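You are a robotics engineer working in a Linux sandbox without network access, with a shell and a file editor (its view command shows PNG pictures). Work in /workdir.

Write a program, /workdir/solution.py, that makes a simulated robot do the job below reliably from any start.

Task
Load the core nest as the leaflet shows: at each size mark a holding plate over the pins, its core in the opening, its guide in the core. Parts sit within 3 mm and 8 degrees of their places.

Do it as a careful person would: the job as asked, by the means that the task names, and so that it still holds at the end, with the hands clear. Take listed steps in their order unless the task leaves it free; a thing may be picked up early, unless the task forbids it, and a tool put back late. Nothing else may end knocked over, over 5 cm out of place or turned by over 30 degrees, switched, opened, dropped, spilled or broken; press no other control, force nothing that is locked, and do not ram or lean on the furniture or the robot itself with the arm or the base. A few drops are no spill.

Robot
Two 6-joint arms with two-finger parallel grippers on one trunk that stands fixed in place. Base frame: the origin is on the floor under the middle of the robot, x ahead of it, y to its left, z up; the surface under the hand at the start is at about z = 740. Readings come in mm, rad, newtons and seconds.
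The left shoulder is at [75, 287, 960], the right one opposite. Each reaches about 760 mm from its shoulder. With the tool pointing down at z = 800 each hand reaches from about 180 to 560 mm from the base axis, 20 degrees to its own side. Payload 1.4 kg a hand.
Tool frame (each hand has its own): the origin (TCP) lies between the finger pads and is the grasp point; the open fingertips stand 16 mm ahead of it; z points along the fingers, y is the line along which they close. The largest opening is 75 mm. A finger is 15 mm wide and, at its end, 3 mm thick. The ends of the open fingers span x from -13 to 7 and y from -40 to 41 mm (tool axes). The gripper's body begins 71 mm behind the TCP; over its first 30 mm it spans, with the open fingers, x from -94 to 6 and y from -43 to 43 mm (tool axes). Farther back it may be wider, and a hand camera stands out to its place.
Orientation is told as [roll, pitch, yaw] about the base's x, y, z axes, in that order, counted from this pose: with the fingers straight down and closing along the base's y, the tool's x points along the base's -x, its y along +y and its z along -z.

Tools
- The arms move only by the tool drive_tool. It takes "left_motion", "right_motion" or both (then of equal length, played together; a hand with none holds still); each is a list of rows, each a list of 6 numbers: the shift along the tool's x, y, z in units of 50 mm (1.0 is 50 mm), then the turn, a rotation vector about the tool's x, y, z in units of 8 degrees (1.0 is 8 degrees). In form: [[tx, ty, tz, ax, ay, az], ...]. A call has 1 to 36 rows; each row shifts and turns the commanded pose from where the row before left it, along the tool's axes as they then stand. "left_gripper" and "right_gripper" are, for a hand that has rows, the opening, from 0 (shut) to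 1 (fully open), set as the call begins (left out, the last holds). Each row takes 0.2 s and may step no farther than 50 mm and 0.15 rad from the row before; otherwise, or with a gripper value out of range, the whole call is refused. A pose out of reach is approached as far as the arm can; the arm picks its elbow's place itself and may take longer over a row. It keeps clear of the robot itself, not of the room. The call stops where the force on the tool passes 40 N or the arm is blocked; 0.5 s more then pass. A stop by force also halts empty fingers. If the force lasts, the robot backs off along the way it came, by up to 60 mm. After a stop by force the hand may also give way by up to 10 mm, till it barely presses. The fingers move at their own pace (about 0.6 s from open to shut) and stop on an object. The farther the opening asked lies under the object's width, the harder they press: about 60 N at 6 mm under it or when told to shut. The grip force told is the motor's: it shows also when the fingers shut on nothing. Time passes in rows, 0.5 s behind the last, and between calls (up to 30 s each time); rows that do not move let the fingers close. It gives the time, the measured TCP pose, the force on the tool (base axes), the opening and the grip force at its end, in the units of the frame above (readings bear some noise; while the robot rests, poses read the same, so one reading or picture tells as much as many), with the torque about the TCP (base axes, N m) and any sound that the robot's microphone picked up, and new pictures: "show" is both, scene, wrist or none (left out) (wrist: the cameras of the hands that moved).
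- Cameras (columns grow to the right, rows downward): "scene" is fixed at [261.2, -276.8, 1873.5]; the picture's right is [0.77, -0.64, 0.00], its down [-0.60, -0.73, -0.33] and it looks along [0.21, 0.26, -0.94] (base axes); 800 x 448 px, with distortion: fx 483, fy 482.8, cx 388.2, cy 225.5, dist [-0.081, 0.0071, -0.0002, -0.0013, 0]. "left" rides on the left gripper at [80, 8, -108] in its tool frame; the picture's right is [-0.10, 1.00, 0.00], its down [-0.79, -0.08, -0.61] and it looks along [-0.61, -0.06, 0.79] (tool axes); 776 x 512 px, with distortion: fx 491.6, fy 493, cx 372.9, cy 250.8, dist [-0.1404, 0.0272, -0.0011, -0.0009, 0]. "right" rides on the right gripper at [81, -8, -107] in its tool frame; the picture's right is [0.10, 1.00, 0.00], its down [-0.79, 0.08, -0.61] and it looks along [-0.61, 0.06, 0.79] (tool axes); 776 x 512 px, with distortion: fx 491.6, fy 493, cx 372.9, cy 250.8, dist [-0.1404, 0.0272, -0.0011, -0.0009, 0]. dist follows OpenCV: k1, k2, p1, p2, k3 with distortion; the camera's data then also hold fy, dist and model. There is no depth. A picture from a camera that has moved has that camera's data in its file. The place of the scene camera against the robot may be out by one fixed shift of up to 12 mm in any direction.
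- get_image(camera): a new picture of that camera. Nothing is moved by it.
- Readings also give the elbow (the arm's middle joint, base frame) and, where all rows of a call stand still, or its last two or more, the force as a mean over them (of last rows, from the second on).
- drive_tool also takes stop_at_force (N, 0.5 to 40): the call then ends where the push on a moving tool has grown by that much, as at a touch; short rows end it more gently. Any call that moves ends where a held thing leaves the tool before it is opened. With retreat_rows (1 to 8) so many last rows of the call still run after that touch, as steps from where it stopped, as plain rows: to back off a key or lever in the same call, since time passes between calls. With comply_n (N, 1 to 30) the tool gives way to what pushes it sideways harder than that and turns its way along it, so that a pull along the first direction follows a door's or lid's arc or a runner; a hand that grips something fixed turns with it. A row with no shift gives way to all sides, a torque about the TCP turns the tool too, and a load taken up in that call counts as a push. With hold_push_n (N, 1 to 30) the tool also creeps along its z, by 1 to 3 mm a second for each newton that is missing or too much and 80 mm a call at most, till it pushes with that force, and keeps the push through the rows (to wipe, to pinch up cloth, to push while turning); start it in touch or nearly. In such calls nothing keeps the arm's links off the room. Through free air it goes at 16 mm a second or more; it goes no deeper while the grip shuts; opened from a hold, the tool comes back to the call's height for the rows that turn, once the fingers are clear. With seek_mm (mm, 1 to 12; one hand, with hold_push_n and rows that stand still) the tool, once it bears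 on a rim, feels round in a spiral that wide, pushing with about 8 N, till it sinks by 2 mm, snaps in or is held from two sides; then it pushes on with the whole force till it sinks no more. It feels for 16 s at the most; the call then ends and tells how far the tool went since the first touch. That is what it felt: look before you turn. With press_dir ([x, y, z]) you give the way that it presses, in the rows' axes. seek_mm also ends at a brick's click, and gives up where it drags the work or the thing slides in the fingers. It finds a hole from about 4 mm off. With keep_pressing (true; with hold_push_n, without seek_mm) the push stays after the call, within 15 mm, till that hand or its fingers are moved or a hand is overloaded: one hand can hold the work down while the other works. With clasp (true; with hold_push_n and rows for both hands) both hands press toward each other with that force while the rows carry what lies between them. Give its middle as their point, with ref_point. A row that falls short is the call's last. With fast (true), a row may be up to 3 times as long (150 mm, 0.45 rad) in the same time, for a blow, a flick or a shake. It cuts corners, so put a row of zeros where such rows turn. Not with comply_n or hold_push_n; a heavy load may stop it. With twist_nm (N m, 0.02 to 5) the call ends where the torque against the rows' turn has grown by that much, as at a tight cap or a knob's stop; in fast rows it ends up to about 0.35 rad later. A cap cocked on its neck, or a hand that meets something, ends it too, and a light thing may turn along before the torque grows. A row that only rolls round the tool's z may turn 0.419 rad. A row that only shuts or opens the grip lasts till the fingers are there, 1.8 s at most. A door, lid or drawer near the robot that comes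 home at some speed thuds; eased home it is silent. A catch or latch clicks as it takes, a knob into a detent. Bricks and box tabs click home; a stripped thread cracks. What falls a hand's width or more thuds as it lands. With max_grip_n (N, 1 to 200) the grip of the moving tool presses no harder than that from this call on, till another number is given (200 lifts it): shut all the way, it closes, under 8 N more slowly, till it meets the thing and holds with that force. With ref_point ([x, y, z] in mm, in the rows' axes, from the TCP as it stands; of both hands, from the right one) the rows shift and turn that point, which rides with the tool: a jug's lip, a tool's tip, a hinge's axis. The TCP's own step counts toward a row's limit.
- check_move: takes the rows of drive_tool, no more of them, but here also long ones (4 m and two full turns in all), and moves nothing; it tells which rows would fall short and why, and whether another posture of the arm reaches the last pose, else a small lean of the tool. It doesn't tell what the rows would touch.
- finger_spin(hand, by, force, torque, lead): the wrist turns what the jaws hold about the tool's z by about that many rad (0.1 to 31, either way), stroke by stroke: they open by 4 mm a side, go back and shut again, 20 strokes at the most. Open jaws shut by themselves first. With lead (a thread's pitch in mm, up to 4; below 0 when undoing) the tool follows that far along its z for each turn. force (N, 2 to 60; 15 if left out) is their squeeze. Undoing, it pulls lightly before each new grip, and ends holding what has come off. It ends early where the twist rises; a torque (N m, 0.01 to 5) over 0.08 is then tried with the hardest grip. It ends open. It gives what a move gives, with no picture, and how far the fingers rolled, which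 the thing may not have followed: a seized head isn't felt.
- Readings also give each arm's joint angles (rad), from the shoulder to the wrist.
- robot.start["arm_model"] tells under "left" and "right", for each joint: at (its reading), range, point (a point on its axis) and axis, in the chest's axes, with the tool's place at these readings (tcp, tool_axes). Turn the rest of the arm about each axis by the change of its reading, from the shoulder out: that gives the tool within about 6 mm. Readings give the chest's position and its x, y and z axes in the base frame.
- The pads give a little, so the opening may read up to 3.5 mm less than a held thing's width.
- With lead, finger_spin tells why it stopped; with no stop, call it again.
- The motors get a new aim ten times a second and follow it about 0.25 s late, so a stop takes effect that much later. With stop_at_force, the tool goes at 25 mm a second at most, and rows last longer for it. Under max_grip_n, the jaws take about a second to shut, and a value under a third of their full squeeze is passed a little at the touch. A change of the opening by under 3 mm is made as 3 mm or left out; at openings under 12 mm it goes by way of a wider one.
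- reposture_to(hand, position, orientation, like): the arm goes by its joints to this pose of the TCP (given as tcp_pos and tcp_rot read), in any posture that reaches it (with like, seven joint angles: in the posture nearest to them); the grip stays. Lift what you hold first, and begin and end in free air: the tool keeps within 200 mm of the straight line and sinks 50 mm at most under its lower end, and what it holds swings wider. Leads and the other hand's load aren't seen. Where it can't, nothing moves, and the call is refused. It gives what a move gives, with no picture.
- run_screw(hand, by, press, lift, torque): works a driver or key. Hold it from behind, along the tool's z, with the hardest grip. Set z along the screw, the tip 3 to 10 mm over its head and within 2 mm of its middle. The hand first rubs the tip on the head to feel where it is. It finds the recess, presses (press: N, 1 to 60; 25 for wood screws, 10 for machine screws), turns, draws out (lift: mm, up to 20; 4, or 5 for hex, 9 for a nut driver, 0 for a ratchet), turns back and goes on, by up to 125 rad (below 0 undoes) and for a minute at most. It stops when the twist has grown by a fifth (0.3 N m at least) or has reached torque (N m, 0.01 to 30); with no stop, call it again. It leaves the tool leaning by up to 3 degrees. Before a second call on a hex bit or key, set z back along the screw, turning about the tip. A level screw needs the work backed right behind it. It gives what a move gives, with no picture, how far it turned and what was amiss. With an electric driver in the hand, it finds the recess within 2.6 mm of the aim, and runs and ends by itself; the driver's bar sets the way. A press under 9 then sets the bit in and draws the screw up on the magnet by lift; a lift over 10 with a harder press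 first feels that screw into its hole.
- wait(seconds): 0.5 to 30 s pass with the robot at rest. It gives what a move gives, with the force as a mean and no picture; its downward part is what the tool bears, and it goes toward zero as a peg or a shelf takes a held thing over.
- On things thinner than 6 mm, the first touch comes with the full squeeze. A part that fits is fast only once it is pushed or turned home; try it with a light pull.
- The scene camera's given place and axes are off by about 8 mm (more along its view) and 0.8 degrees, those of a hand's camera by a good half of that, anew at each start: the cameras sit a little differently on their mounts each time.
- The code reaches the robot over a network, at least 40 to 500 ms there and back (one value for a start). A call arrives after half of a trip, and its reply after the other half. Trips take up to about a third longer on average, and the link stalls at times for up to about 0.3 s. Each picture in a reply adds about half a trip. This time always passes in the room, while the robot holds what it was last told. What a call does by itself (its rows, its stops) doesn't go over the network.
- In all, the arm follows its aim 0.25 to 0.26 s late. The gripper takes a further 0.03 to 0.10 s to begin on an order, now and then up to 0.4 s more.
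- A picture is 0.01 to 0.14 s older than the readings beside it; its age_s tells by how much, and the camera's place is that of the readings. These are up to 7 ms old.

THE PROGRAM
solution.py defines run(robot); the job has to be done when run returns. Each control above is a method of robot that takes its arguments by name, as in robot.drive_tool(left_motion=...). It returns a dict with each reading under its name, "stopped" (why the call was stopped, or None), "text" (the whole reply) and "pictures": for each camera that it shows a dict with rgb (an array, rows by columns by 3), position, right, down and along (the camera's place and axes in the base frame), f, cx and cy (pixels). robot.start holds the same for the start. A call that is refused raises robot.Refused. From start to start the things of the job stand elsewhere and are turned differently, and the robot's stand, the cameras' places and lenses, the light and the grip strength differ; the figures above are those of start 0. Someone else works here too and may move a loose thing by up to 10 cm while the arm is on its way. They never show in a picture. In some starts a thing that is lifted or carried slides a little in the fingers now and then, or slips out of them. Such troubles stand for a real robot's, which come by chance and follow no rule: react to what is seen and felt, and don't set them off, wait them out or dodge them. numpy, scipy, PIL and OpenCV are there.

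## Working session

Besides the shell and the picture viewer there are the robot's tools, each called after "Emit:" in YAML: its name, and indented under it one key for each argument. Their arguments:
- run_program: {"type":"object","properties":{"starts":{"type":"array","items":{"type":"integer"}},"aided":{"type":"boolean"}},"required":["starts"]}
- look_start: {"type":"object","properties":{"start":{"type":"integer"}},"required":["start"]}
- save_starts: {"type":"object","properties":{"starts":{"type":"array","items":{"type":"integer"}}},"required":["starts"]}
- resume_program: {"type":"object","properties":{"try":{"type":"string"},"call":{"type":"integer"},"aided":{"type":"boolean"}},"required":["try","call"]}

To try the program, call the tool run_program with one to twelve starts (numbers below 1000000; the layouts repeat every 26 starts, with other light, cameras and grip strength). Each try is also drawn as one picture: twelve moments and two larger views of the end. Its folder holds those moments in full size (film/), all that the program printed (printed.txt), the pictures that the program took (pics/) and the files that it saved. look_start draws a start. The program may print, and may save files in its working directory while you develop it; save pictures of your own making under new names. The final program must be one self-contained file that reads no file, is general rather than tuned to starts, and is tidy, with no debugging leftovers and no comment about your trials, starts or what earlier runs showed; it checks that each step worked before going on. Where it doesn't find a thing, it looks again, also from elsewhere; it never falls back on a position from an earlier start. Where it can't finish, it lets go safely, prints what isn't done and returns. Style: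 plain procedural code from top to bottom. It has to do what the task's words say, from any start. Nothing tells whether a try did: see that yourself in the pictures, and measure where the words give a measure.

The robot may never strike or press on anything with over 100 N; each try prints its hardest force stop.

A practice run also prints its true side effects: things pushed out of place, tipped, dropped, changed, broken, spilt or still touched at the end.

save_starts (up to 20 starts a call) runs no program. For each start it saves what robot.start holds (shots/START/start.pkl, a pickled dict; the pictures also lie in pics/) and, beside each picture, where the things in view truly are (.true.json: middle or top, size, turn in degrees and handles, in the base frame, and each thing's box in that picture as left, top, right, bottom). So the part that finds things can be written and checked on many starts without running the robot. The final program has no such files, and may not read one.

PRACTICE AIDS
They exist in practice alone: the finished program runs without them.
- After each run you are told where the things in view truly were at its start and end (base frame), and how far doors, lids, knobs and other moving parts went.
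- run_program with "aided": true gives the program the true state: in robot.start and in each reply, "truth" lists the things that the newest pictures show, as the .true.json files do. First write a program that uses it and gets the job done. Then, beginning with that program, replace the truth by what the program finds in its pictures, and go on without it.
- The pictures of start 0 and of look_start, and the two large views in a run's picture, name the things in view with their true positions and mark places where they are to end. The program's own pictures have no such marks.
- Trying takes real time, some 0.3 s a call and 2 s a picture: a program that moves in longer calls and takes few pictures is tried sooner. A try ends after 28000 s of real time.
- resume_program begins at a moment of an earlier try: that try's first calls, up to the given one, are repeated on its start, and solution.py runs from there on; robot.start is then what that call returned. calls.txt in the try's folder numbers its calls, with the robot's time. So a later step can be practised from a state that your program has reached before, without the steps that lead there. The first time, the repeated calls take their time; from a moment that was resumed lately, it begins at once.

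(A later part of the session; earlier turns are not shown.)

```bash
cd /workdir && ls && wc -l src/*.py && cat src/a_geometry.py src/b_vision.py
```

```text
__pycache__
build.sh
dev
old
pics
runs
shots
solution.py
src
start0
tmp
  337 src/a_geometry.py
  221 src/b_vision.py
  228 src/c_arm.py
  193 src/d_room.py
  172 src/e_find.py
  113 src/f_plan.py
  132 src/g_skills.py
   95 src/h_job.py
 1491 total
"""Loads the core nest: three holding plates, then their cores, then their guides.

The hand cameras do the measuring. Edge models of the nest and the parts are fitted to the
pictures; the nest serves to calibrate both arms, and a held part is steered onto its seat by
seeing the two in one picture. Lengths are in mm, angles in rad, poses are 4 x 4 matrices.
"""
from types import SimpleNamespace

import cv2
import numpy as np
from scipy.optimize import least_squares
from scipy.spatial.transform import Rotation

DEG = np.pi / 180
HANDS = ("left", "right")
SIZES = ("small", "medium", "large")
KINDS = ("plate", "core", "guide")
NEST = ("nest", 1)  # a thing's name is (kind, size)

# The nest's origin is the middle of its top, with x from the small mark to the large one.
# A part's origin is the middle of its underside; a plate's x runs through its pin holes.
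NEST_TOP = 782.0
NEST_HEIGHT = 42.0
STAND_HEIGHT = 28.0
PITCH = 126.0
PIN_X, PIN_HEIGHT = 42.0, 15.0
PLATE_RADIUS = 52.0
CORE_HALF = (21.0, 25.0, 29.0)
BORE = (10.85, 13.35, 15.85)
SLOT_END = (16.4, 19.9, 23.4)
FLANGE = (14.0, 16.5, 19.0)
PLAY = 0.38
STEM_RADIUS = 8.0
HEIGHT = {"plate": 10.0, "core": 26.0, "guide": 44.0}
FACE_Z = {"plate": 10.0, "core": 26.0, "guide": 24.0}  # the widest face that looks up
SEAT_Z = {"plate": 0.0, "core": 0.0, "guide": 6.0}
RIM_Z = {"plate": PIN_HEIGHT, "core": 10.0, "guide": 26.0}
WEIGHT = {"plate": (5.1, 4.5, 3.8), "core": (2.4, 3.3, 4.4), "guide": (0.2, 0.2, 0.3)}  # N
TURNS = {"plate": 2, "core": 4, "guide": 24}  # ways round in which a part fits

# The gripper, in the tool frame.
DOWN = np.diag([-1.0, 1.0, -1.0])
TIP = np.array([0.5, 0.0, 16.0])
FULL_OPENING = 75.0
FINGER_Z = (-58.0, -35.0, -8.0, 16.0)
FINGER_BACK = (-90.0, -60.0, -28.0, -6.0)
FINGER_THICKNESS = (28.0, 18.5, 7.0, 2.8)


# ---------------------------------------------------------------- poses

def pose(rotation=np.eye(3), position=(0, 0, 0)):
    T = np.eye(4)
    T[:3, :3], T[:3, 3] = rotation, position
    return T


def rot(vector):
    return cv2.Rodrigues(np.asarray(vector, float))[0]


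def rotvec(R):
    return Rotation.from_matrix(R).as_rotvec()


def inv(T):
    return pose(T[:3, :3].T, -T[:3, :3].T @ T[:3, 3])


def apply(T, points):
    return points @ T[:3, :3].T + T[:3, 3]


def shift(x=0.0, y=0.0, z=0.0):
    return pose(position=(x, y, z))


def flat(position, yaw=0.0):
    return pose(rot([0, 0, yaw]), position)


def twist(x):
    """The pose with the rotation vector x[:3] and the position x[3:]."""
    return pose(rot(x[:3]), x[3:6])


def untwist(T):
    return np.r_[rotvec(T[:3, :3]), T[:3, 3]]


def yaw_of(T):
    return np.arctan2(T[1, 0] - T[0, 1], T[0, 0] + T[1, 1])


def tilt_of(T):
    return np.arccos(np.clip(T[2, 2], -1, 1))


def upright(T):
    return flat(T[:3, 3], yaw_of(T))


def is_level(T):
    return tilt_of(T) < 4 * DEG


def settled(T):
    """A measured pose, set level if it nearly is."""
    return upright(T) if is_level(T) else T


def turned(T, angle):
    return T @ flat((0, 0, 0), angle)


def lifted(T, height):
    return shift(z=height) @ T


def wrap(angle, period=2 * np.pi):
    return (angle + period / 2) % period - period / 2


def tool_axes(yaw, lean=0.0):
    """Fingers down, then leaning ahead, then turned about the vertical."""
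    return rot([0, 0, yaw]) @ rot([0, -lean, 0]) @ DOWN


def grid(*axes):
    return np.stack(np.meshgrid(*axes, indexing="ij"), -1).reshape(-1, len(axes)).astype(float)


# ---------------------------------------------------------------- shapes
# An edge point is a row: place (3), tangent (3), direction of the darker side (3, zero if
# unknown), and a flag for the middle of a yellow line.

def edge_rows(places, tangents, darker=0.0, yellow=0.0):
    rows = np.zeros((len(places), 10))
    rows[:, :3], rows[:, 3:6], rows[:, 6:9], rows[:, 9] = places, tangents, darker, yellow
    return rows


def level_curve(places, normals, z, darker, yellow=0.0):
    """Edge points from complex places and outward normals; darker is 1 outside, -1 inside."""
    outward = np.c_[normals.real, normals.imag, np.zeros(len(places))]
    return edge_rows(np.c_[places.real, places.imag, np.full(len(places), z)],
                     np.cross([0, 0, 1], outward), darker * outward, yellow)


def arc(radius, z, angles, darker=0, x=0.0):
    normals = np.exp(1j * np.asarray(angles))
    return level_curve(x + radius * normals, normals, z, darker)


def circle(radius, z, count, darker=0, x=0.0):
    return arc(radius, z, np.arange(count) * 2 * np.pi / count, darker, x)


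def rounded_square(half, radius, z, darker=0, x=0.0, yellow=0.0):
    along = np.linspace(-0.9, 0.9, 10) * (half - radius)
    corner = np.exp(1j * (np.arange(4) + 0.5) * np.pi / 8)
    quarters = 1j ** np.arange(4)[:, None]
    places = np.r_[half + 1j * along, (half - radius) * (1 + 1j) + radius * corner] * quarters
    normals = np.r_[np.ones(10), corner] * quarters
    return level_curve(x + places.ravel(), normals.ravel(), z, darker, yellow)


def line(start, end, count, darker=0.0):
    start, end = np.array(start, float), np.array(end, float)
    places = start + (np.arange(count)[:, None] + 0.5) / count * (end - start)
    return edge_rows(places, (end - start) / np.linalg.norm(end - start), darker)


def nest_edges(eye):
    edges = []
    for side in (-1, 1):  # the top's edges count where the camera sees no side face below them
        if side * eye[1] < 50:
            edges.append(line((-186, side * 59.6, -0.3), (186, side * 59.6, -0.3), 40, (0, -side, 0)))
        if side * eye[0] < 150:
            edges.append(line((side * 186.3, -58, -0.3), (side * 186.3, 58, -0.3), 8, (-side, 0, 0)))
    for size in range(3):
        x = (size - 1) * PITCH
        edges.append(rounded_square(CORE_HALF[size] - 0.6, 7.8, 0.4, x=x, yellow=1))
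        for z, side in ((-4.6, 1), (-27.2, -1)):
            edges.append(line((x - 42, -60.8, z), (x + 42, -60.8, z), 7, (0, 0, side)))
            end = x + 42.4 * side
            edges.append(line((end, -60.8, -5), (end, -60.8, -27), 4, (side, 0, 0)))
    return edges


def plate_edges(size, eye):
    half = CORE_HALF[size] + PLAY
    return [circle(PLATE_RADIUS, 10, 72, 1), rounded_square(half, 8.9, 10, -1),
            circle(4.3, 10, 10, -1, PIN_X), circle(4.3, 10, 10, -1, -PIN_X),
            circle(PLATE_RADIUS, 0, 48, -1)]


def flanks(centre, radius, eye, low, high, count):
    """The two lines in which a camera sees an upright cylinder end, by their complex normals."""
    toward = eye[0] + 1j * eye[1] - centre
    graze = np.arccos(min(1.0, radius / (abs(toward) + 1e-6)))
    normals = np.exp(1j * (np.angle(toward) + np.array([-graze, graze])))
    return [(normal, line((place.real, place.imag, low), (place.real, place.imag, high), count))
            for normal, place in zip(normals, centre + radius * normals)]


def core_edges(size, eye):
    half, teeth = CORE_HALF[size], np.arange(12) * 30 * DEG
    face = 26 if eye[2] > 13 else 0
    edges = [rounded_square(half, 8.5, face, 1),
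             arc(BORE[size], face, np.r_[teeth - 0.1, teeth + 0.1], -1),
             arc(SLOT_END[size], face, teeth + 15 * DEG, -1)]
    for side in (-1, 1):
        outward = np.exp(1j * (teeth + (15 + 7 * side) * DEG))
        edges.append(level_curve((SLOT_END[size] - 2) * outward, 1j * outward, face, -side))
    edges.append(rounded_square(half, 8.5, 26 - face, -1))
    if sees_side(eye):
        for corner in (1 + 1j) * 1j ** np.arange(4):
            edges += [flank for normal, flank in flanks((half - 8.5) * corner, 8.5, eye, 1, 25, 10)
                      if abs(np.angle(normal / corner)) < 45 * DEG]
    return edges


def guide_edges(size, eye):
    body, angles = BORE[size] - PLAY, np.arange(48) * 7.5 * DEG
    across = eye[0] * np.cos(angles) + eye[1] * np.sin(angles)

    def rim(radius, z, below, above):
        """A corner of the profile, between normals at these slopes, where it is an outline."""
        shows = [(across - radius) * np.cos(slope * DEG) + (eye[2] - z) * np.sin(slope * DEG) > 0
                 for slope in (below, above)]
        return arc(radius, z, angles[shows[0] != shows[1]])

    edges = [rim(body - 2, 0, -90, -45), rim(body, 2, -45, 0), circle(FLANGE[size], 23.5, 48)]
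    if sees_side(eye):
        edges += [rim(FLANGE[size], 20.3, -90, 0), rim(STEM_RADIUS, 42.5, 0, 45)[::2],
                  rim(6.5, 44, 45, 90)[::2]]
    else:
        far = np.arctan2(eye[1], eye[0]) + np.linspace(2.4, 3.9, 6)
        edges.append(arc(6.5, 44, angles[::2] if np.linalg.norm(eye) < 250 else far))
    return edges + [flank for _, flank in flanks(0, body, eye, 3, 19, 9)
                    + flanks(0, STEM_RADIUS, eye, 26, 42, 6)]


def sees_side(eye):
    return eye[2] - 20 < 0.6 * np.hypot(*eye[:2])


def edges_of(name, eye):
    """The edge points of a thing for a camera at eye, all in the thing's own frame."""
    kind, size = name
    shapes = {"plate": plate_edges, "core": core_edges, "guide": guide_edges}
    return np.vstack(nest_edges(eye) if name == NEST else shapes[kind](size, eye))


def grip_width(name):
    kind, size = name
    wall = PLATE_RADIUS - CORE_HALF[size] - PLAY
    return {"plate": wall, "core": 2 * CORE_HALF[size], "guide": 2 * STEM_RADIUS}[kind]


def finger_edges(opening):
    """The outline of the two fingers' ends as their own camera sees it."""
    edges = []
    for side in (-1, 1):
        y, inward = side * opening / 2, (0, -side, 0)
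        edges += [line((6.8, y + side * 2.8, 15), (6.5, y + side * 6.6, -5), 12, inward),
                  line((6.2, y + side * 7.5, -10), (5.8, y + side * 16.1, -30), 10, inward),
                  line((6.5, y + side * 0.3, 16), (6.5, y + side * 1.5, 16), 4, (0, 0, -1)),
                  line((-7.0, y, 14), (-26.1, y, -10), 14, (0, side, 0)),
                  line((4.0, y, 16), (-4.7, y, 16), 4, (0, side, 0))]
    return np.vstack(edges)


def prism(outline_distance, z, low, high):
    vertical = np.maximum(low - z, z - high)
    inside = np.minimum(np.maximum(outline_distance, vertical), 0)
    return inside + np.hypot(np.maximum(outline_distance, 0), np.maximum(vertical, 0))


def box_distance(x, y, half_x, half_y, radius=0.0):
    return prism(np.abs(x) - half_x + radius, y, radius - half_y, half_y - radius) - radius


def distance_to(name, points):
    """The distance of points from a thing (negative inside), in the thing's own frame."""
    kind, size = name
    x, y, z = np.moveaxis(points, -1, 0)
    radial, half = np.hypot(x, y), CORE_HALF[size]
    if kind == "plate":
        opening = box_distance(x, y, half + PLAY, half + PLAY, 8.9)
        return prism(np.maximum(radial - PLATE_RADIUS, -opening), z, 0, 10)
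    if kind == "core":
        return prism(np.maximum(box_distance(x, y, half, half, 8.5), BORE[size] - radial), z, 0, 26)
    if kind == "guide":
        return np.min([prism(radial - BORE[size] + PLAY + np.clip(2 - z, 0, 2), z, 0, 20),
                       prism(radial - FLANGE[size], z, 20, 23.5),
                       prism(radial - STEM_RADIUS, z, 20, 43)], axis=0)
    pin = np.abs(np.abs(x) - PITCH * (np.abs(x) > PITCH / 2)) - PIN_X
    return np.min([prism(box_distance(x, y, 186.5, 60), z, -30, 0),
                   prism(box_distance(x, y, 214, 66), z, -NEST_HEIGHT, -30),
                   prism(np.hypot(pin, y) - 4, z, 0, PIN_HEIGHT)], axis=0)


def inside_gripper(points, opening, margin):
    x, y, z = np.moveaxis(points, -1, 0)
    beyond = np.abs(y) - opening / 2
    finger = ((z < 16 + margin) & (z > -58) & (x < 6.5 + margin) & (beyond > -margin)
              & (x > np.interp(z, FINGER_Z, FINGER_BACK) - margin)
              & (beyond < np.interp(z, FINGER_Z, FINGER_THICKNESS) + margin))
    return finger | ((z < -53) & (x < 9) & (x > -94) & (np.abs(y) < 70))


def gripper_points(opening):
    """Points spread over the fingers, the body, the wrist and the camera."""
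    z, across, out, side = grid(np.linspace(-58, 16, 16), np.linspace(0, 1, 5), (0, 1), (-1, 1)).T
    thickness = np.interp(z, FINGER_Z, FINGER_THICKNESS)
    fingers = np.c_[6.5 + across * (np.interp(z, FINGER_Z, FINGER_BACK) - 6.5),
                    side * (opening / 2 + out * thickness), z]
    half = max(45.0, opening / 2 + 28)
    body = grid(np.linspace(-94, 8, 6), np.linspace(-half, half, 7), (-60, -80, -100))
    wrist = grid((-85, -44, -3), (-40, 0, 40), (-130, -170, -210))
    camera = grid((30, 50, 68, 80, 94), (-20, 0, 20), (-120, -96))
    return np.vstack([fingers, body, wrist, camera])


def part_points(name):
    """Points spread over a part's outside."""
    kind, size = name
    if kind == "core":
        rings = [rounded_square(CORE_HALF[size], 8.5, z)[::2] for z in (0, 26)]
    elif kind == "plate":
        rings = [circle(PLATE_RADIUS, z, 24) for z in (0, 10)]
    else:
        rings = [circle(radius, z, 16) for radius, z in (
            (BORE[size] - 2, 0), (BORE[size], 2), (FLANGE[size], 22), (STEM_RADIUS, 44))]
    return np.vstack(rings)[:, :3]


# ---------------------------------------------------------------- pictures

EDGE_CONTRAST = 0.035  # the weakest edge that counts, as a share of the picture's brightness
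QUALITY = {"nest": 0.5, "plate": 0.56, "core": 0.6, "guide": 0.52}  # the least that counts as seen
RESTING = np.array([0.7 * DEG, 0.7 * DEG, 20 * DEG, 20, 20, 3])  # how far a fit may stray
LOOSE = np.array([6 * DEG, 6 * DEG, 20 * DEG, 30, 30, 20])


def make_view(picture, tool, mount, opening):
    """A picture made ready for fitting, with the poses of its tool and its camera."""
    rgb = picture["rgb"].astype(np.float32)
    rgb = cv2.GaussianBlur(rgb / np.percentile(rgb[::4, ::4], 80), (0, 0), 0.8)
    yellow = cv2.GaussianBlur(rgb[..., 0] + rgb[..., 1] - 2 * rgb[..., 2], (0, 0), 0.7)
    yellow = cv2.morphologyEx(yellow, cv2.MORPH_TOPHAT, np.ones((13, 13), np.uint8))
    return SimpleNamespace(picture=picture, rgb=rgb, yellow=yellow, fields={}, tool=tool,
                           camera=tool @ mount, opening=opening)


def project(view, points):
    p = view.picture
    local = apply(inv(view.camera), points)
    depth = np.maximum(local[..., 2], 1e-3)
    x, y = np.clip(local[..., 0] / depth, -1.5, 1.5), np.clip(local[..., 1] / depth, -1.5, 1.5)
    k1, k2, p1, p2, k3 = p["dist"]
    r2 = x * x + y * y
    scale = 1 + r2 * (k1 + r2 * (k2 + r2 * k3))
    return np.stack([p["cx"] + p["f"] * (x * scale + 2 * p1 * x * y + p2 * (r2 + 2 * x * x)),
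                     p["cy"] + p["fy"] * (y * scale + p1 * (r2 + 2 * y * y) + 2 * p2 * x * y)], -1)


def on_plane(view, pixels, z):
    """Where the rays through these pixels meet the level z."""
    p = view.picture
    matrix = np.array([[p["f"], 0, p["cx"]], [0, p["fy"], p["cy"]], [0, 0, 1]])
    rays = cv2.undistortPoints(pixels.reshape(-1, 1, 2), matrix, np.array(p["dist"]))[:, 0]
    rays = np.c_[rays, np.ones(len(rays))] @ view.camera[:3, :3].T
    eye = view.camera[:3, 3]
    return eye + rays * ((z - eye[2]) / np.minimum(rays[:, 2:], -1e-3))


def sample(image, pixels):
    pixels = pixels.astype(np.float32)
    pieces = np.array_split(pixels, len(pixels) // 30000 + 1)
    return np.concatenate([cv2.remap(image, piece, None, cv2.INTER_LINEAR) for piece in pieces])


def in_frame(view, pixels, border=6):
    rows, columns = view.yellow.shape
    return ((pixels > border) & (pixels < (columns - border, rows - border))).all(-1)


def visible_edges(view, name, T, things, most=1000):
    """The edge points of a thing at T that neither it, the gripper nor other things hide."""
    eye = view.camera[:3, 3]
    edges = edges_of(name, apply(inv(T), eye))
    edges = edges[::len(edges) // most + 1]
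    edges = edges[in_frame(view, project(view, apply(T, edges[:, :3])))]
    places = apply(T, edges[:, :3])[:, None]
    rays = eye - places
    length = np.linalg.norm(rays, axis=2, keepdims=True)
    near_eye = eye - rays / length * np.minimum(np.arange(60, 220, 2.0)[:, None], length)
    hidden = inside_gripper(apply(inv(view.tool), near_eye), view.opening, 1.2).any(1)
    near_place = places + rays / length * np.geomspace(1.5, 130, 36)[:, None]
    hidden |= (distance_to(name, apply(inv(T), near_place)) < -0.2).any(1)
    for other, where in things.items():
        if other != name and (other == NEST or np.linalg.norm(where[:3, 3] - T[:3, 3]) < 330):
            slack = -2.5 if other == NEST and name[0] != "nest" else 0.3
            hidden |= (distance_to(other, apply(inv(where), near_place)) < slack).any(1)
    return edges[~hidden]


def image_normals(view, places, tangents):
    pixels = project(view, places)
    along = project(view, places + 0.05 * tangents) - pixels
    normals = np.stack([along[..., 1], -along[..., 0]], -1)
    return pixels, normals / (np.linalg.norm(normals, axis=-1, keepdims=True) + 1e-12)


def measure_edges(view, T, edges, reach):
    """For each edge point: its pixel, its normal, how far off an edge is, whether there is one."""
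    places = apply(T, edges[:, :3])
    pixels, normals = image_normals(view, places, edges[:, 3:6] @ T[:3, :3].T)
    darker = project(view, places + 0.05 * edges[:, 6:9] @ T[:3, :3].T) - pixels
    darker = np.sign((darker * normals).sum(1))[:, None]
    steps = np.arange(-reach - 4, reach + 4.1, 0.5)
    across = pixels[:, None] + steps[:, None] * normals[:, None]
    along = (normals[:, ::-1] * (-1, 1))[:, None]
    colour = sum(sample(view.rgb, across + k * along) for k in (-1.5, 0, 1.5)) / 3
    change = colour[:, 5:-9] - colour[:, 9:-5]
    strength = np.sqrt((change ** 2).mean(2))
    strength *= darker * change.mean(2) > -0.5 * strength
    yellow = cv2.GaussianBlur(sample(view.yellow, across), (15, 1), 3.5)[:, 7:-7] / 4
    strength = np.where(edges[:, 9:] > 0, yellow, strength)
    before, here, after = strength[:, :-2], strength[:, 1:-1], strength[:, 2:]
    peak = (here >= before) & (here > after) & (here > EDGE_CONTRAST) & (before * after > 0)
    offsets = steps[8:-8] + 0.25 * (before - after) / np.minimum(before - 2 * here + after, -1e-9)
    merit = np.log(np.clip(here, 1e-3, 6 * EDGE_CONTRAST)) - np.abs(steps[8:-8]) / reach
    best = np.arange(len(edges)), np.where(peak, merit, -np.inf).argmax(1)
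    return pixels, normals, np.where(peak[best], offsets[best], 0), peak[best]


def fit_edges(view, edges, T, prior, spread, reaches):
    """Moves T till its edges lie on the picture's. Gives it and the share of edges that do."""
    stiffness = np.diag(1 / spread ** 2)
    for reach in reaches:
        pixels, normals, offsets, found = measure_edges(view, T, edges, reach)
        slopes = np.stack([((project(view, apply(T @ twist(d), edges[:, :3])) - pixels)
                            * normals).sum(1) * 1e4 for d in np.eye(6) * 1e-4], 1)
        strayed, step = untwist(inv(prior) @ T), np.zeros(6)
        for scale in np.array([1.0, 0.6, 0.4, 0.3, 0.25, 0.25]) * reach:
            weights = found / (1 + ((offsets - slopes @ step) / scale) ** 2) ** 2
            weighted = slopes.T * weights / (0.3 * reach) ** 2
            step = np.linalg.solve(weighted @ slopes + stiffness,
                                   weighted @ offsets - stiffness @ strayed)
        T = T @ twist(step)
    return T, np.mean(found & (np.abs(offsets - slopes @ step) < 0.7))


def fit_thing(view, name, T, things, spread=RESTING, reach=8):
    """Fits a thing from the pose T on. Its support is the edges found less those missed."""
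    prior, quality = T, 0.0
    if name[0] == "guide":  # it is round, so its yaw stays as it is
        spread = spread * (1, 1, 1e-3, 1, 1, 1)
    for reaches in ((reach, 0.6 * reach, 4), (3, 2, 2)):
        edges = visible_edges(view, name, T, things)
        if len(edges) >= 25:
            T, quality = fit_edges(view, edges, T, prior, spread, np.round(reaches))
    seen = quality >= QUALITY[name[0]] and quality * len(edges) >= (18 if name == NEST else 26)
    return SimpleNamespace(pose=T, quality=quality, count=len(edges), seen=seen,
                           support=(2 * quality - 1) * len(edges))


def fit_loose(view, name, T, things, spread, reach=8):
    """Fits a loose part. Only its pin holes tell a plate from one turned by a quarter."""
    fits = [fit_thing(view, name, T, things, spread, reach=reach)]
    if name[0] == "plate" and fits[0].seen:
        fits.append(fit_thing(view, name, turned(fits[0].pose, 90 * DEG), things, spread, reach=4))
    return max(fits, key=lambda fit: fit.support)


def direction_field(view, yellow, blur):
    """For each pixel, the direction of the edges around it, as a vector of twice their angle."""
    if (yellow, blur) not in view.fields:
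        image = view.yellow[..., None] / 4 if yellow else view.rgb
        dy, dx = np.gradient(image, axis=(0, 1))
        xx, xy, yy = (cv2.GaussianBlur(product.mean(2), (0, 0), 1.0)
                      for product in (dx * dx, dx * dy, dy * dy))
        field = np.dstack([xx - yy, 2 * xy]) / (xx + yy + (0.6 * EDGE_CONTRAST) ** 2)[..., None]
        view.fields[yellow, blur] = cv2.GaussianBlur(field, (0, 0), blur)
    return view.fields[yellow, blur]


def agreement(view, edges, T, shifts, blur):
    """How well the picture's edges agree with a thing's, for each shift of the pose T."""
    places = apply(T, edges[:, :3]) + shifts[:, None]
    pixels, normals = image_normals(view, places, edges[:, 3:6] @ T[:3, :3].T)
    field = sample(direction_field(view, False, blur), pixels)
    if edges[:, 9].any():
        field = np.where(edges[:, 9:] > 0, sample(direction_field(view, True, blur), pixels), field / 3)
    nx, ny = normals[..., 0], normals[..., 1]
    return (field[..., 0] * (nx * nx - ny * ny) + field[..., 1] * 2 * nx * ny).mean(1)


def matches(view, name, poses, shifts, things, blur=2.0, most=120):
    """Each of these poses, shifted to where a thing agrees best with the picture; best first."""
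    found = []
    for T in poses:
        edges = visible_edges(view, name, T, things, most)
        scores = agreement(view, edges, T, shifts, blur) if len(edges) >= 10 else np.full(1, -1.0)
        found.append((scores.max(), shift(*shifts[scores.argmax()]) @ T if len(scores) > 1 else T))
    return [T for _, T in sorted(found, key=lambda match: -match[0])]


def best_match(view, name, poses, shifts, things, blur=2.0):
    return matches(view, name, poses, shifts, things, blur)[0]


def level_shifts(span, step):
    steps = np.arange(-span, span + 0.1, step)
    return grid(steps, steps, [0])


def likeness(view, name, places):
    """How much the picture at these places looks like the middle of a part's top face."""
    kind, size = name
    if kind == "plate":
        return agreement(view, circle(PLATE_RADIUS, 0, 20), pose(), places, 2.0)
    if kind == "guide":
        red, green, blue = sample(view.rgb, project(view, places)[:, None])[:, 0].T
        cream = (red > 0.98 * green) & (red < 1.4 * green) & (green > 1.05 * blue) & (red > 0.6)
        return cream * agreement(view, circle(FLANGE[size], 0, 20), pose(), places, 2.0)
    brightness = np.log(view.rgb.mean(2) + 0.05)
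    bore, ring = (sample(brightness, project(view, places[:, None] + circle(radius, 0, 12)[:, :3]))
                  for radius in (0.65 * BORE[size], (SLOT_END[size] + CORE_HALF[size]) / 2))
    return np.percentile(ring, 20, axis=1) - np.percentile(bore, 80, axis=1)


def likely_spots(view, name, z, count):
    """The likeliest places for a part that stands on the level z."""
    height = FACE_Z[name[0]]
    rows, columns = (np.arange(0, n, 3) for n in view.yellow.shape)
    places = on_plane(view, grid(rows, columns)[:, ::-1].copy(), z + height)
    near = np.linalg.norm(places - view.camera[:3, 3], axis=1) < 620
    scores = np.zeros(len(places), np.float32)
    if near.any():
        scores[near] = likeness(view, name, places[near])
    image = scores.reshape(len(rows), len(columns))
    peaks = np.flatnonzero((image == cv2.dilate(image, np.ones((9, 9)))) & (image > 0.1))
    return places[peaks[np.argsort(-scores[peaks])[:count]]] - (0, 0, height)


def fit_upright(view, name, place, things):
    """Fits a part that stands near this place, turned any way."""
    kind = name[0]
    yaws = [0.0] if kind == "guide" else np.arange(0, 2 * np.pi / TURNS[kind], 7.5 * DEG)
    others = {other: T for other, T in things.items()
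              if other == NEST or np.linalg.norm(T[:2, 3] - place[:2]) > 15 or other[0] != kind}
    T = best_match(view, name, [flat(place, yaw) for yaw in yaws], level_shifts(4.5, 1.5), {})
    return fit_loose(view, name, T, others, RESTING, 6)
```

```bash
cd /workdir && cat src/c_arm.py src/d_room.py
```

```text
# ---------------------------------------------------------------- arms

JOINTS = [0, 1, 3, 4, 5, 6]
FRICTION = np.array([2.2, 13.5, 5, 5, 4.5, 4.3]) * 1e-3  # how far each joint trails its command
STIFFNESS = np.array([80, 80, 80, 10, 10, 10]) * 1e3  # N mm / rad
LEAST_ELBOW = 0.45
ROW_UNITS = np.array([8 * DEG] * 3 + [50.0] * 3)
STILL = [[0.0] * 6] * 3


class Mishap(Exception):
    """A move was stopped or fell short, or the held part has left the fingers."""


def nearest_rotation(columns):
    u, _, vt = np.linalg.svd(np.array(columns, float).T)
    return u @ vt


def about(axis, point, angle):
    R = rot(axis * angle)
    return pose(R, point - R @ point)


def angle_about(axis, start, end):
    sine = np.linalg.det([axis, start, end])
    return np.arctan2(sine, start @ end - (start @ axis) * (end @ axis))


def read_pose(reply, hand):
    turn = Rotation.from_euler("xyz", reply[hand + "_tcp_rot"]).as_matrix()
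    return pose(turn @ DOWN, reply[hand + "_tcp_pos"])


def make_arm(robot, hand):
    start, model = robot.start, robot.start["arm_model"][hand]
    at, limits, points, axes = (np.array(model[key], float)[JOINTS]
                                for key in ("at", "range", "point", "axis"))
    axes /= np.linalg.norm(axes, axis=1, keepdims=True)
    points += start["chest position"]
    points[4] = points[5] + axes[5] * ((points[4] - points[5]) @ axes[5])  # the wrist's centre
    tool = pose(nearest_rotation(model["tool_axes"]), np.add(model["tcp"], start["chest position"]))
    picture = start["pictures"][hand]
    camera = pose(nearest_rotation([picture[key] for key in ("right", "down", "along")]),
                  picture["position"])
    arm = SimpleNamespace(robot=robot, hand=hand, at=at, limits=limits, points=points, axes=axes,
                          tool=tool, mount=inv(read_pose(start, hand)) @ camera,
                          errors=np.zeros(14), sightings=[], held=None, in_hand=None,
                          pressing=0.0, upset=False, keep_off=np.full(2, np.inf))
    take_readings(arm, start)
    arm.command = arm.joints
    return arm


def forward(arm, joints):
    """The tool's pose, as the robot would read it, at these joint angles."""
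    T = np.eye(4)
    for axis, point, angle in zip(arm.axes, arm.points, joints - arm.at):
        T = T @ about(axis, point, angle)
    return T @ arm.tool


def inverse(arm, T, least_elbow=0.0):
    """The joint angles for a pose; for one too far out, those of the nearest with its axes."""
    up, pitch, _, _, side, roll = arm.axes
    foot, shoulder, elbow, wrist, centre, _ = arm.points
    move = T @ inv(arm.tool)
    swing = angle_about(up, centre - foot, apply(move, centre) - foot)
    move = about(up, foot, -swing) @ move
    along = move[:3, :3] @ roll
    square = angle_about(side, roll, pitch)
    sway = square - np.sign(square) * np.arccos(np.clip(pitch @ along, -1, 1))
    slope = angle_about(pitch, rot(side * sway) @ roll, along)
    spin = roll @ rotvec(rot(-side * sway) @ rot(-pitch * slope) @ move[:3, :3])
    target = apply(move, centre) - rot(pitch * slope) @ (centre - wrist) - shoulder
    upper, fore = elbow - shoulder, wrist - elbow
    cosine = (target @ target - upper @ upper - fore @ fore) / 2
    cosine /= np.linalg.norm(upper) * np.linalg.norm(fore)
    bend = np.arccos(np.clip(cosine, -1, 1)) - angle_about(pitch, upper, fore)
    bend = max(bend, least_elbow - arm.at[2])
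    lift = angle_about(pitch, upper + rot(pitch * bend) @ fore, target)
    return wrap(arm.at + (swing, lift, bend, slope - lift - bend, sway, spin))


def corrections(errors):
    """An arm's errors as the pose of its base, its joints' offsets and the pose of its tool."""
    return flat(errors[:3], errors[3]), np.r_[0, errors[4:8], 0], twist(errors[8:])


def tool_pose(arm, joints=None, errors=None):
    """Where the tool truly is."""
    base, offsets, end = corrections(arm.errors if errors is None else errors)
    return base @ forward(arm, (arm.joints if joints is None else joints) + offsets) @ end


def joints_for(arm, T):
    """The joint angles that bring the tool truly to T."""
    base, offsets, end = corrections(arm.errors)
    return inverse(arm, inv(base) @ T @ inv(end), LEAST_ELBOW + offsets[2]) - offsets


def strain(arm, T):
    """How near to its joints' limits a pose brings an arm; infinite if it is out of reach."""
    joints = joints_for(arm, T)
    room = np.minimum(joints - arm.limits[:, 0], arm.limits[:, 1] - joints)
    room[2] = min(room[2], joints[2] - LEAST_ELBOW - 0.3)
    if room.min() < 0.06 or np.linalg.norm(T[:2, 3] - arm.keep_off) < 240:
        return np.inf
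    return np.sum(1 / (room + 0.3))


def take_readings(arm, reply):
    arm.reply = reply
    arm.joints = inverse(arm, read_pose(reply, arm.hand))
    arm.opening = reply[arm.hand + "_width"]


def sag(arm, joints):
    """How far each joint gives under the held part's weight, or as the fingertips press down."""
    point, load = TIP, -arm.pressing
    if arm.held:
        kind, size = arm.held
        point, load = arm.in_hand[:3, 3], WEIGHT[kind][size]
    heights = np.array([apply(forward(arm, joints + step), point)[2]
                        for step in np.eye(7, 6) * 1e-3])
    return load * (heights[:6] - heights[6]) / 1e-3 / STIFFNESS


def push_of(arm):
    """How far the command lies below the tool, beyond what the load accounts for."""
    return (forward(arm, arm.joints) - forward(arm, arm.command - sag(arm, arm.joints)))[2, 3]


def rows_along(here, poses):
    """The rows of drive_tool that lead the commanded pose from here through these poses."""
    rows = []
    for T in poses:
        step = np.round(untwist(inv(here) @ T) / ROW_UNITS, 3)
        rows.append(np.roll(step, 3).tolist())
        here = here @ twist(step * ROW_UNITS)
    return rows


def rows_through(arm, commands, pace):
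    """The rows that lead through these joint angles and ease into the last."""
    most = pace * np.array([0.07, 0.07, 0.07, 26.0, 26.0, 26.0])
    steps = [commands[0]]
    for start, end in zip(commands, commands[1:]):
        poses = [forward(arm, joints) for joints in np.linspace(start, end, 5)]
        longest = max(np.abs(untwist(inv(a) @ b) / most).max() for a, b in zip(poses, poses[1:]))
        steps += list(np.linspace(start, end, int(4 * longest) + 2)[1:])
    steps[-1:] = [steps[-1] + share * (steps[-2] - steps[-1]) for share in (0.45, 0.15, 0)]
    return rows_along(forward(arm, steps[0]), [forward(arm, joints) for joints in steps[1:]])


def is_holding(arm, name):
    return -4 < arm.opening - grip_width(name) < 2


def expect(arm, all_well):
    if not all_well:
        arm.upset = True
        raise Mishap


def play(arm, rows, opening=None):
    """Sends rows to an arm, and checks that they ran and that it still has what it held."""
    orders = {}
    if opening is not None:
        orders[arm.hand + "_gripper"] = float(np.clip(opening / FULL_OPENING, 0, 1))
    for first in range(0, len(rows), 36):
        orders[arm.hand + "_motion"] = rows[first:first + 36]
        take_readings(arm, arm.robot.drive_tool(**orders))
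        if arm.reply["stopped"]:
            arm.command = arm.joints
        expect(arm, not arm.reply["stopped"] and (not arm.held or is_holding(arm, arm.held)))


def drive(arm, path, opening=None, pace=1.0):
    """Moves an arm through these joint angles, leading each joint by its friction and its load."""
    commands, here = [arm.command], arm.joints
    lead = np.clip(arm.command - sag(arm, here) - here, -FRICTION - 0.015, FRICTION + 0.015)
    for joints in np.clip(path, arm.limits[:, 0] + 0.05, arm.limits[:, 1] - 0.05):
        heading = np.sign(joints - here) * (np.abs(joints - here) > 1e-3)
        known = heading * lead if len(path) == 1 else 0  # a short step keeps the lag that it finds
        lead = np.where(heading, heading * np.maximum(known, FRICTION), lead)
        if np.abs(here + lead + sag(arm, here) - commands[-1]).max() > 1e-3:
            commands.append(here + lead + sag(arm, here))
        commands.append(joints + lead + sag(arm, joints))
        here = joints
    arm.command = commands[-1]
    play(arm, rows_through(arm, commands, pace), opening)
    expect(arm, np.linalg.norm((forward(arm, here) - forward(arm, arm.joints))[:3, 3]) < 28)


def nudge(arm, change, count=1):
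    """Applies a small change of pose to the command, with no lead, so many times over."""
    here, step = forward(arm, arm.command), inv(tool_pose(arm)) @ change @ tool_pose(arm)
    poses = [here @ np.linalg.matrix_power(step, k + 1) for k in range(count)]
    arm.command = inverse(arm, poses[-1])
    play(arm, rows_along(here, poses))


def relax(arm):
    """Takes all the push out of an arm."""
    rows, arm.command = rows_through(arm, [arm.command, arm.joints], 0.5), arm.joints
    play(arm, rows)


def set_fingers(arm, opening):
    play(arm, STILL, opening)


def command_afresh(arm):
    """Tells the arm outright where to be, so that the rows that follow start from a known pose."""
    command = arm.joints + sag(arm, arm.joints)
    T = forward(arm, command)
    turn = Rotation.from_matrix(T[:3, :3] @ DOWN).as_euler("xyz")
    try:
        reply = arm.robot.reposture_to(hand=arm.hand, position=T[:3, 3].tolist(),
                                       orientation=turn.tolist(),
                                       like=arm.reply[arm.hand + "_joint angles"])
    except arm.robot.Refused:
        return
    take_readings(arm, reply)
    arm.command = command


# ---------------------------------------------------------------- getting about

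TABLE = NEST_TOP - NEST_HEIGHT
TRAVEL_LEVEL = TABLE + 56  # above the guides and the plates on their stand


def carried_points(arm, opening):
    """Points over the gripper and what it holds, in the tool frame."""
    points = [gripper_points(opening)]
    if arm.held:
        points.append(apply(arm.in_hand, part_points(arm.held)))
    return np.vstack(points)


def clearance(job, points, spared=()):
    """How far these points stay from the trunk, the leaflet, the wall and the known things."""
    x, y, z = points.T
    gaps = [np.maximum(x - 165, z - 930).min()]
    if NEST in job.things:
        ahead, aside, up = (points - job.things[NEST][:3, 3]).T
        gaps.append(np.maximum(105 + 0.4 * up - ahead, np.abs(aside - 75) - 270).min())
        gaps.append(570 - aside.max())
    gaps += [distance_to(name, apply(inv(T), points)).min()
             for name, T in job.things.items() if name not in spared]
    return min(gaps)


def straight(arm, start, end):
    """The joint angles along a straight line between two poses."""
    step = untwist(inv(start) @ end)
    count = int(np.linalg.norm(step[3:]) / 14) + 1
    return [joints_for(arm, start @ twist(step * share))
            for share in np.linspace(0, 1, count + 1)[1:]]


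def move_to(arm, goal, within=np.inf, pace=0.4):
    """Moves the tool straight to a pose, and again till it is within this distance of it."""
    for _ in range(5):
        drive(arm, straight(arm, tool_pose(arm), goal), pace=pace)
        if np.linalg.norm(tool_pose(arm)[:3, 3] - goal[:3, 3]) < within:
            return True
    return False


def travel(job, arm, goal, opening=None):
    """Brings the tool to a pose in free air, over whatever lies between."""
    start = tool_pose(arm)
    points = carried_points(arm, arm.opening if opening is None else max(opening, arm.opening))
    for level in TRAVEL_LEVEL + np.arange(0, 160, 15):
        first, last = (lifted(T, max(0, level - apply(T, points)[:, 2].min()))
                       for T in (start, goal))
        across = np.linspace(joints_for(arm, first), joints_for(arm, last), 15)
        swept = np.vstack([apply(tool_pose(arm, joints), points) for joints in across[1:-1]])
        if swept[:, 2].min() > TRAVEL_LEVEL - 3 and clearance(job, swept, [arm.held]) > 18:
            break
    path = straight(arm, start, first) + [across[-1]] + straight(arm, last, goal)
    drive(arm, path, opening)


def park(job, arm):
    """Puts a hand high up at its own side, and has the other hand keep off that place."""
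    middle, aside = (job.things[NEST][1, 3], 450) if NEST in job.things else (0, 380)
    place = np.array([270, middle + np.sign(arm.points[0, 1]) * aside, 960])
    job.arms[arm.hand == "left"].keep_off = place[:2]
    travel(job, arm, pose(DOWN, place))


def take_turn(job, arm):
    """Moves the other arm out of the way."""
    if job.working not in (None, arm):
        park(job, job.working)
    job.working = arm


def look(arm):
    """What the hand's camera sees now."""
    picture = arm.robot.get_image(camera=arm.hand)["pictures"][arm.hand]
    return make_view(picture, tool_pose(arm), arm.mount, arm.opening)


def lookout(job, arm, place, distance, yaw, lean):
    """The pose from which the camera sees a place past the fingers, if the arm can get there."""
    axes = tool_axes(yaw, lean)
    T = pose(axes, place - axes @ (arm.mount[:3, 3] + distance * np.array([-0.44, 0, 0.9])))
    points = apply(T, gripper_points(0))
    clear = points[:, 2].min() > TRAVEL_LEVEL + 20 and clearance(job, points) > 25
    return T if clear and np.isfinite(strain(arm, T)) else None


def look_at(job, arm, place, distance, turn=0.0):
    """Takes a picture of a place from as steeply above as the arm can; None if it cannot."""
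    toward = place - arm.points[0]
    for lean in np.array([0, 8, -8, 16, -16, 24, 32, 40]) * DEG:
        T = lookout(job, arm, place, distance, np.arctan2(toward[1], toward[0]) + turn, lean)
        if T is not None:
            take_turn(job, arm)
            travel(job, arm, T, 0)
            return look(arm)
    return None


# ---------------------------------------------------------------- calibration

ERROR_SPREAD = np.r_[40, 40, 6, 8 * DEG, [2.5 * DEG] * 4, [3 * DEG] * 3, [6] * 3]
SIGHTING_SPREAD = np.r_[[0.25 * DEG] * 3, [0.8] * 3]


def find_fingers(arm, picture):
    """Where the camera truly sits, judged by the open fingers, and how well they fit."""
    view, edges = make_view(picture, pose(), arm.mount, FULL_OPENING), finger_edges(FULL_OPENING)
    pixels, normals = image_normals(view, edges[:, :3], edges[:, 3:6])
    darker = project(view, edges[:, :3] + 0.05 * edges[:, 6:9]) - pixels
    inward = 3 * normals * np.sign((darker * normals).sum(1, keepdims=True))
    shifts = grid(*[np.arange(-16, 16.1, 1.25)] * 3)
    pixels = project(view, edges[:, :3] + shifts[:, None])
    brightness = np.log(view.rgb.max(2) + 0.04)
    contrast = sample(brightness, pixels - inward) - sample(brightness, pixels + inward)
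    T = shift(*shifts[np.clip(contrast, -0.3, 0.3).mean(1).argmax()])
    T, quality = fit_edges(view, edges, T, T, np.array([1e-4] * 3 + [3] * 3), (4, 3, 2))
    return inv(T) @ arm.mount, quality


def calibrate_camera(job, arm):
    """Parks the arm and fixes its camera's place by the better of two pictures."""
    pictures = [arm.robot.start["pictures"][arm.hand]]
    command_afresh(arm)
    park(job, arm)
    pictures.append(look(arm).picture)
    arm.mount = max((find_fingers(arm, picture) for picture in pictures), key=lambda f: f[1])[0]
    return True


def find_nest(job, view, near, span):
    """Fits the nest within this span of a pose; None if it is not there."""
    turns = [turned(near, yaw) for yaw in np.arange(-15, 16, 3) * DEG]
    T = best_match(view, NEST, turns, level_shifts(span, 5), {}, blur=4.0)
    fit = fit_thing(view, NEST, T, {}, LOOSE, reach=18)
    fit = fit_thing(view, NEST, fit.pose, {}, LOOSE, reach=5)
    return fit.pose if fit.quality > 0.55 and fit.count > 70 else None


def add_sighting(job, arm, view, seen):
    """Refits the arm's errors to all its sightings of the nest, this one included."""
    def misfit(errors):
        gaps = [untwist(inv(job.things[NEST]) @ tool_pose(arm, joints, errors) @ nest)
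                for joints, nest in arm.sightings]
        return np.r_[(gaps / SIGHTING_SPREAD).ravel(), errors / ERROR_SPREAD]

    arm.sightings.append((arm.joints, inv(view.tool) @ seen))
    arm.errors = least_squares(misfit, arm.errors, x_scale=ERROR_SPREAD, loss="soft_l1").x


def search_nest(job):
    """Looks over the middle of the table till the nest is found."""
    for x, y in ((510, 0), (510, 150), (510, -150), (420, 60), (600, -60), (510, 300), (510, -300)):
        for arm in sorted(job.arms, key=lambda arm: abs(arm.points[0, 1] - y)):
            place = np.array([x, y, NEST_TOP])
            view = look_at(job, arm, place, 330, np.arctan2(arm.points[0, 1] - y, 700))
            seen = view and find_nest(job, view, flat(place, -90 * DEG), 130)
            if seen is not None:
                job.things[NEST] = flat((*seen[:2, 3], NEST_TOP), yaw_of(seen))
                for each in job.arms:
                    park(job, each)
                job.working = None
                return True
    return False


def calibrate_arm(job, arm):
    """Views the nest from postures that differ widely, and so learns the arm's errors."""
    nest = job.things[NEST]
    toward = nest[:3, 3] - arm.points[0]
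    facing = np.arctan2(toward[1], toward[0]) / 2
    poses = [lookout(job, arm, apply(nest, np.array([x, 0, 0])), distance, facing + turn, lean)
             for x, distance, turn, lean in grid((-50, 50), (320, 250, 190),
                                                 (0, -35 * DEG, 35 * DEG), (0, 0.2, 0.4, 0.55))]
    poses = [T for T in poses if T is not None]
    postures = np.array([joints_for(arm, T) for T in poses]) * (1, 1, 1, 1, 1, 0.5)
    novelty = np.full(len(poses), np.inf)
    take_turn(job, arm)
    for _ in range(min(12, len(poses))):
        chosen = novelty.argmax()
        novelty = np.minimum(novelty, np.linalg.norm(postures - postures[chosen], axis=1))
        travel(job, arm, poses[chosen], 0)
        view = look(arm)
        seen = find_nest(job, view, nest, 25 if arm.sightings else 75)
        if seen is not None:
            add_sighting(job, arm, view, seen)
        if len(arm.sightings) >= 6:
            break
    return len(arm.sightings) >= 3
```

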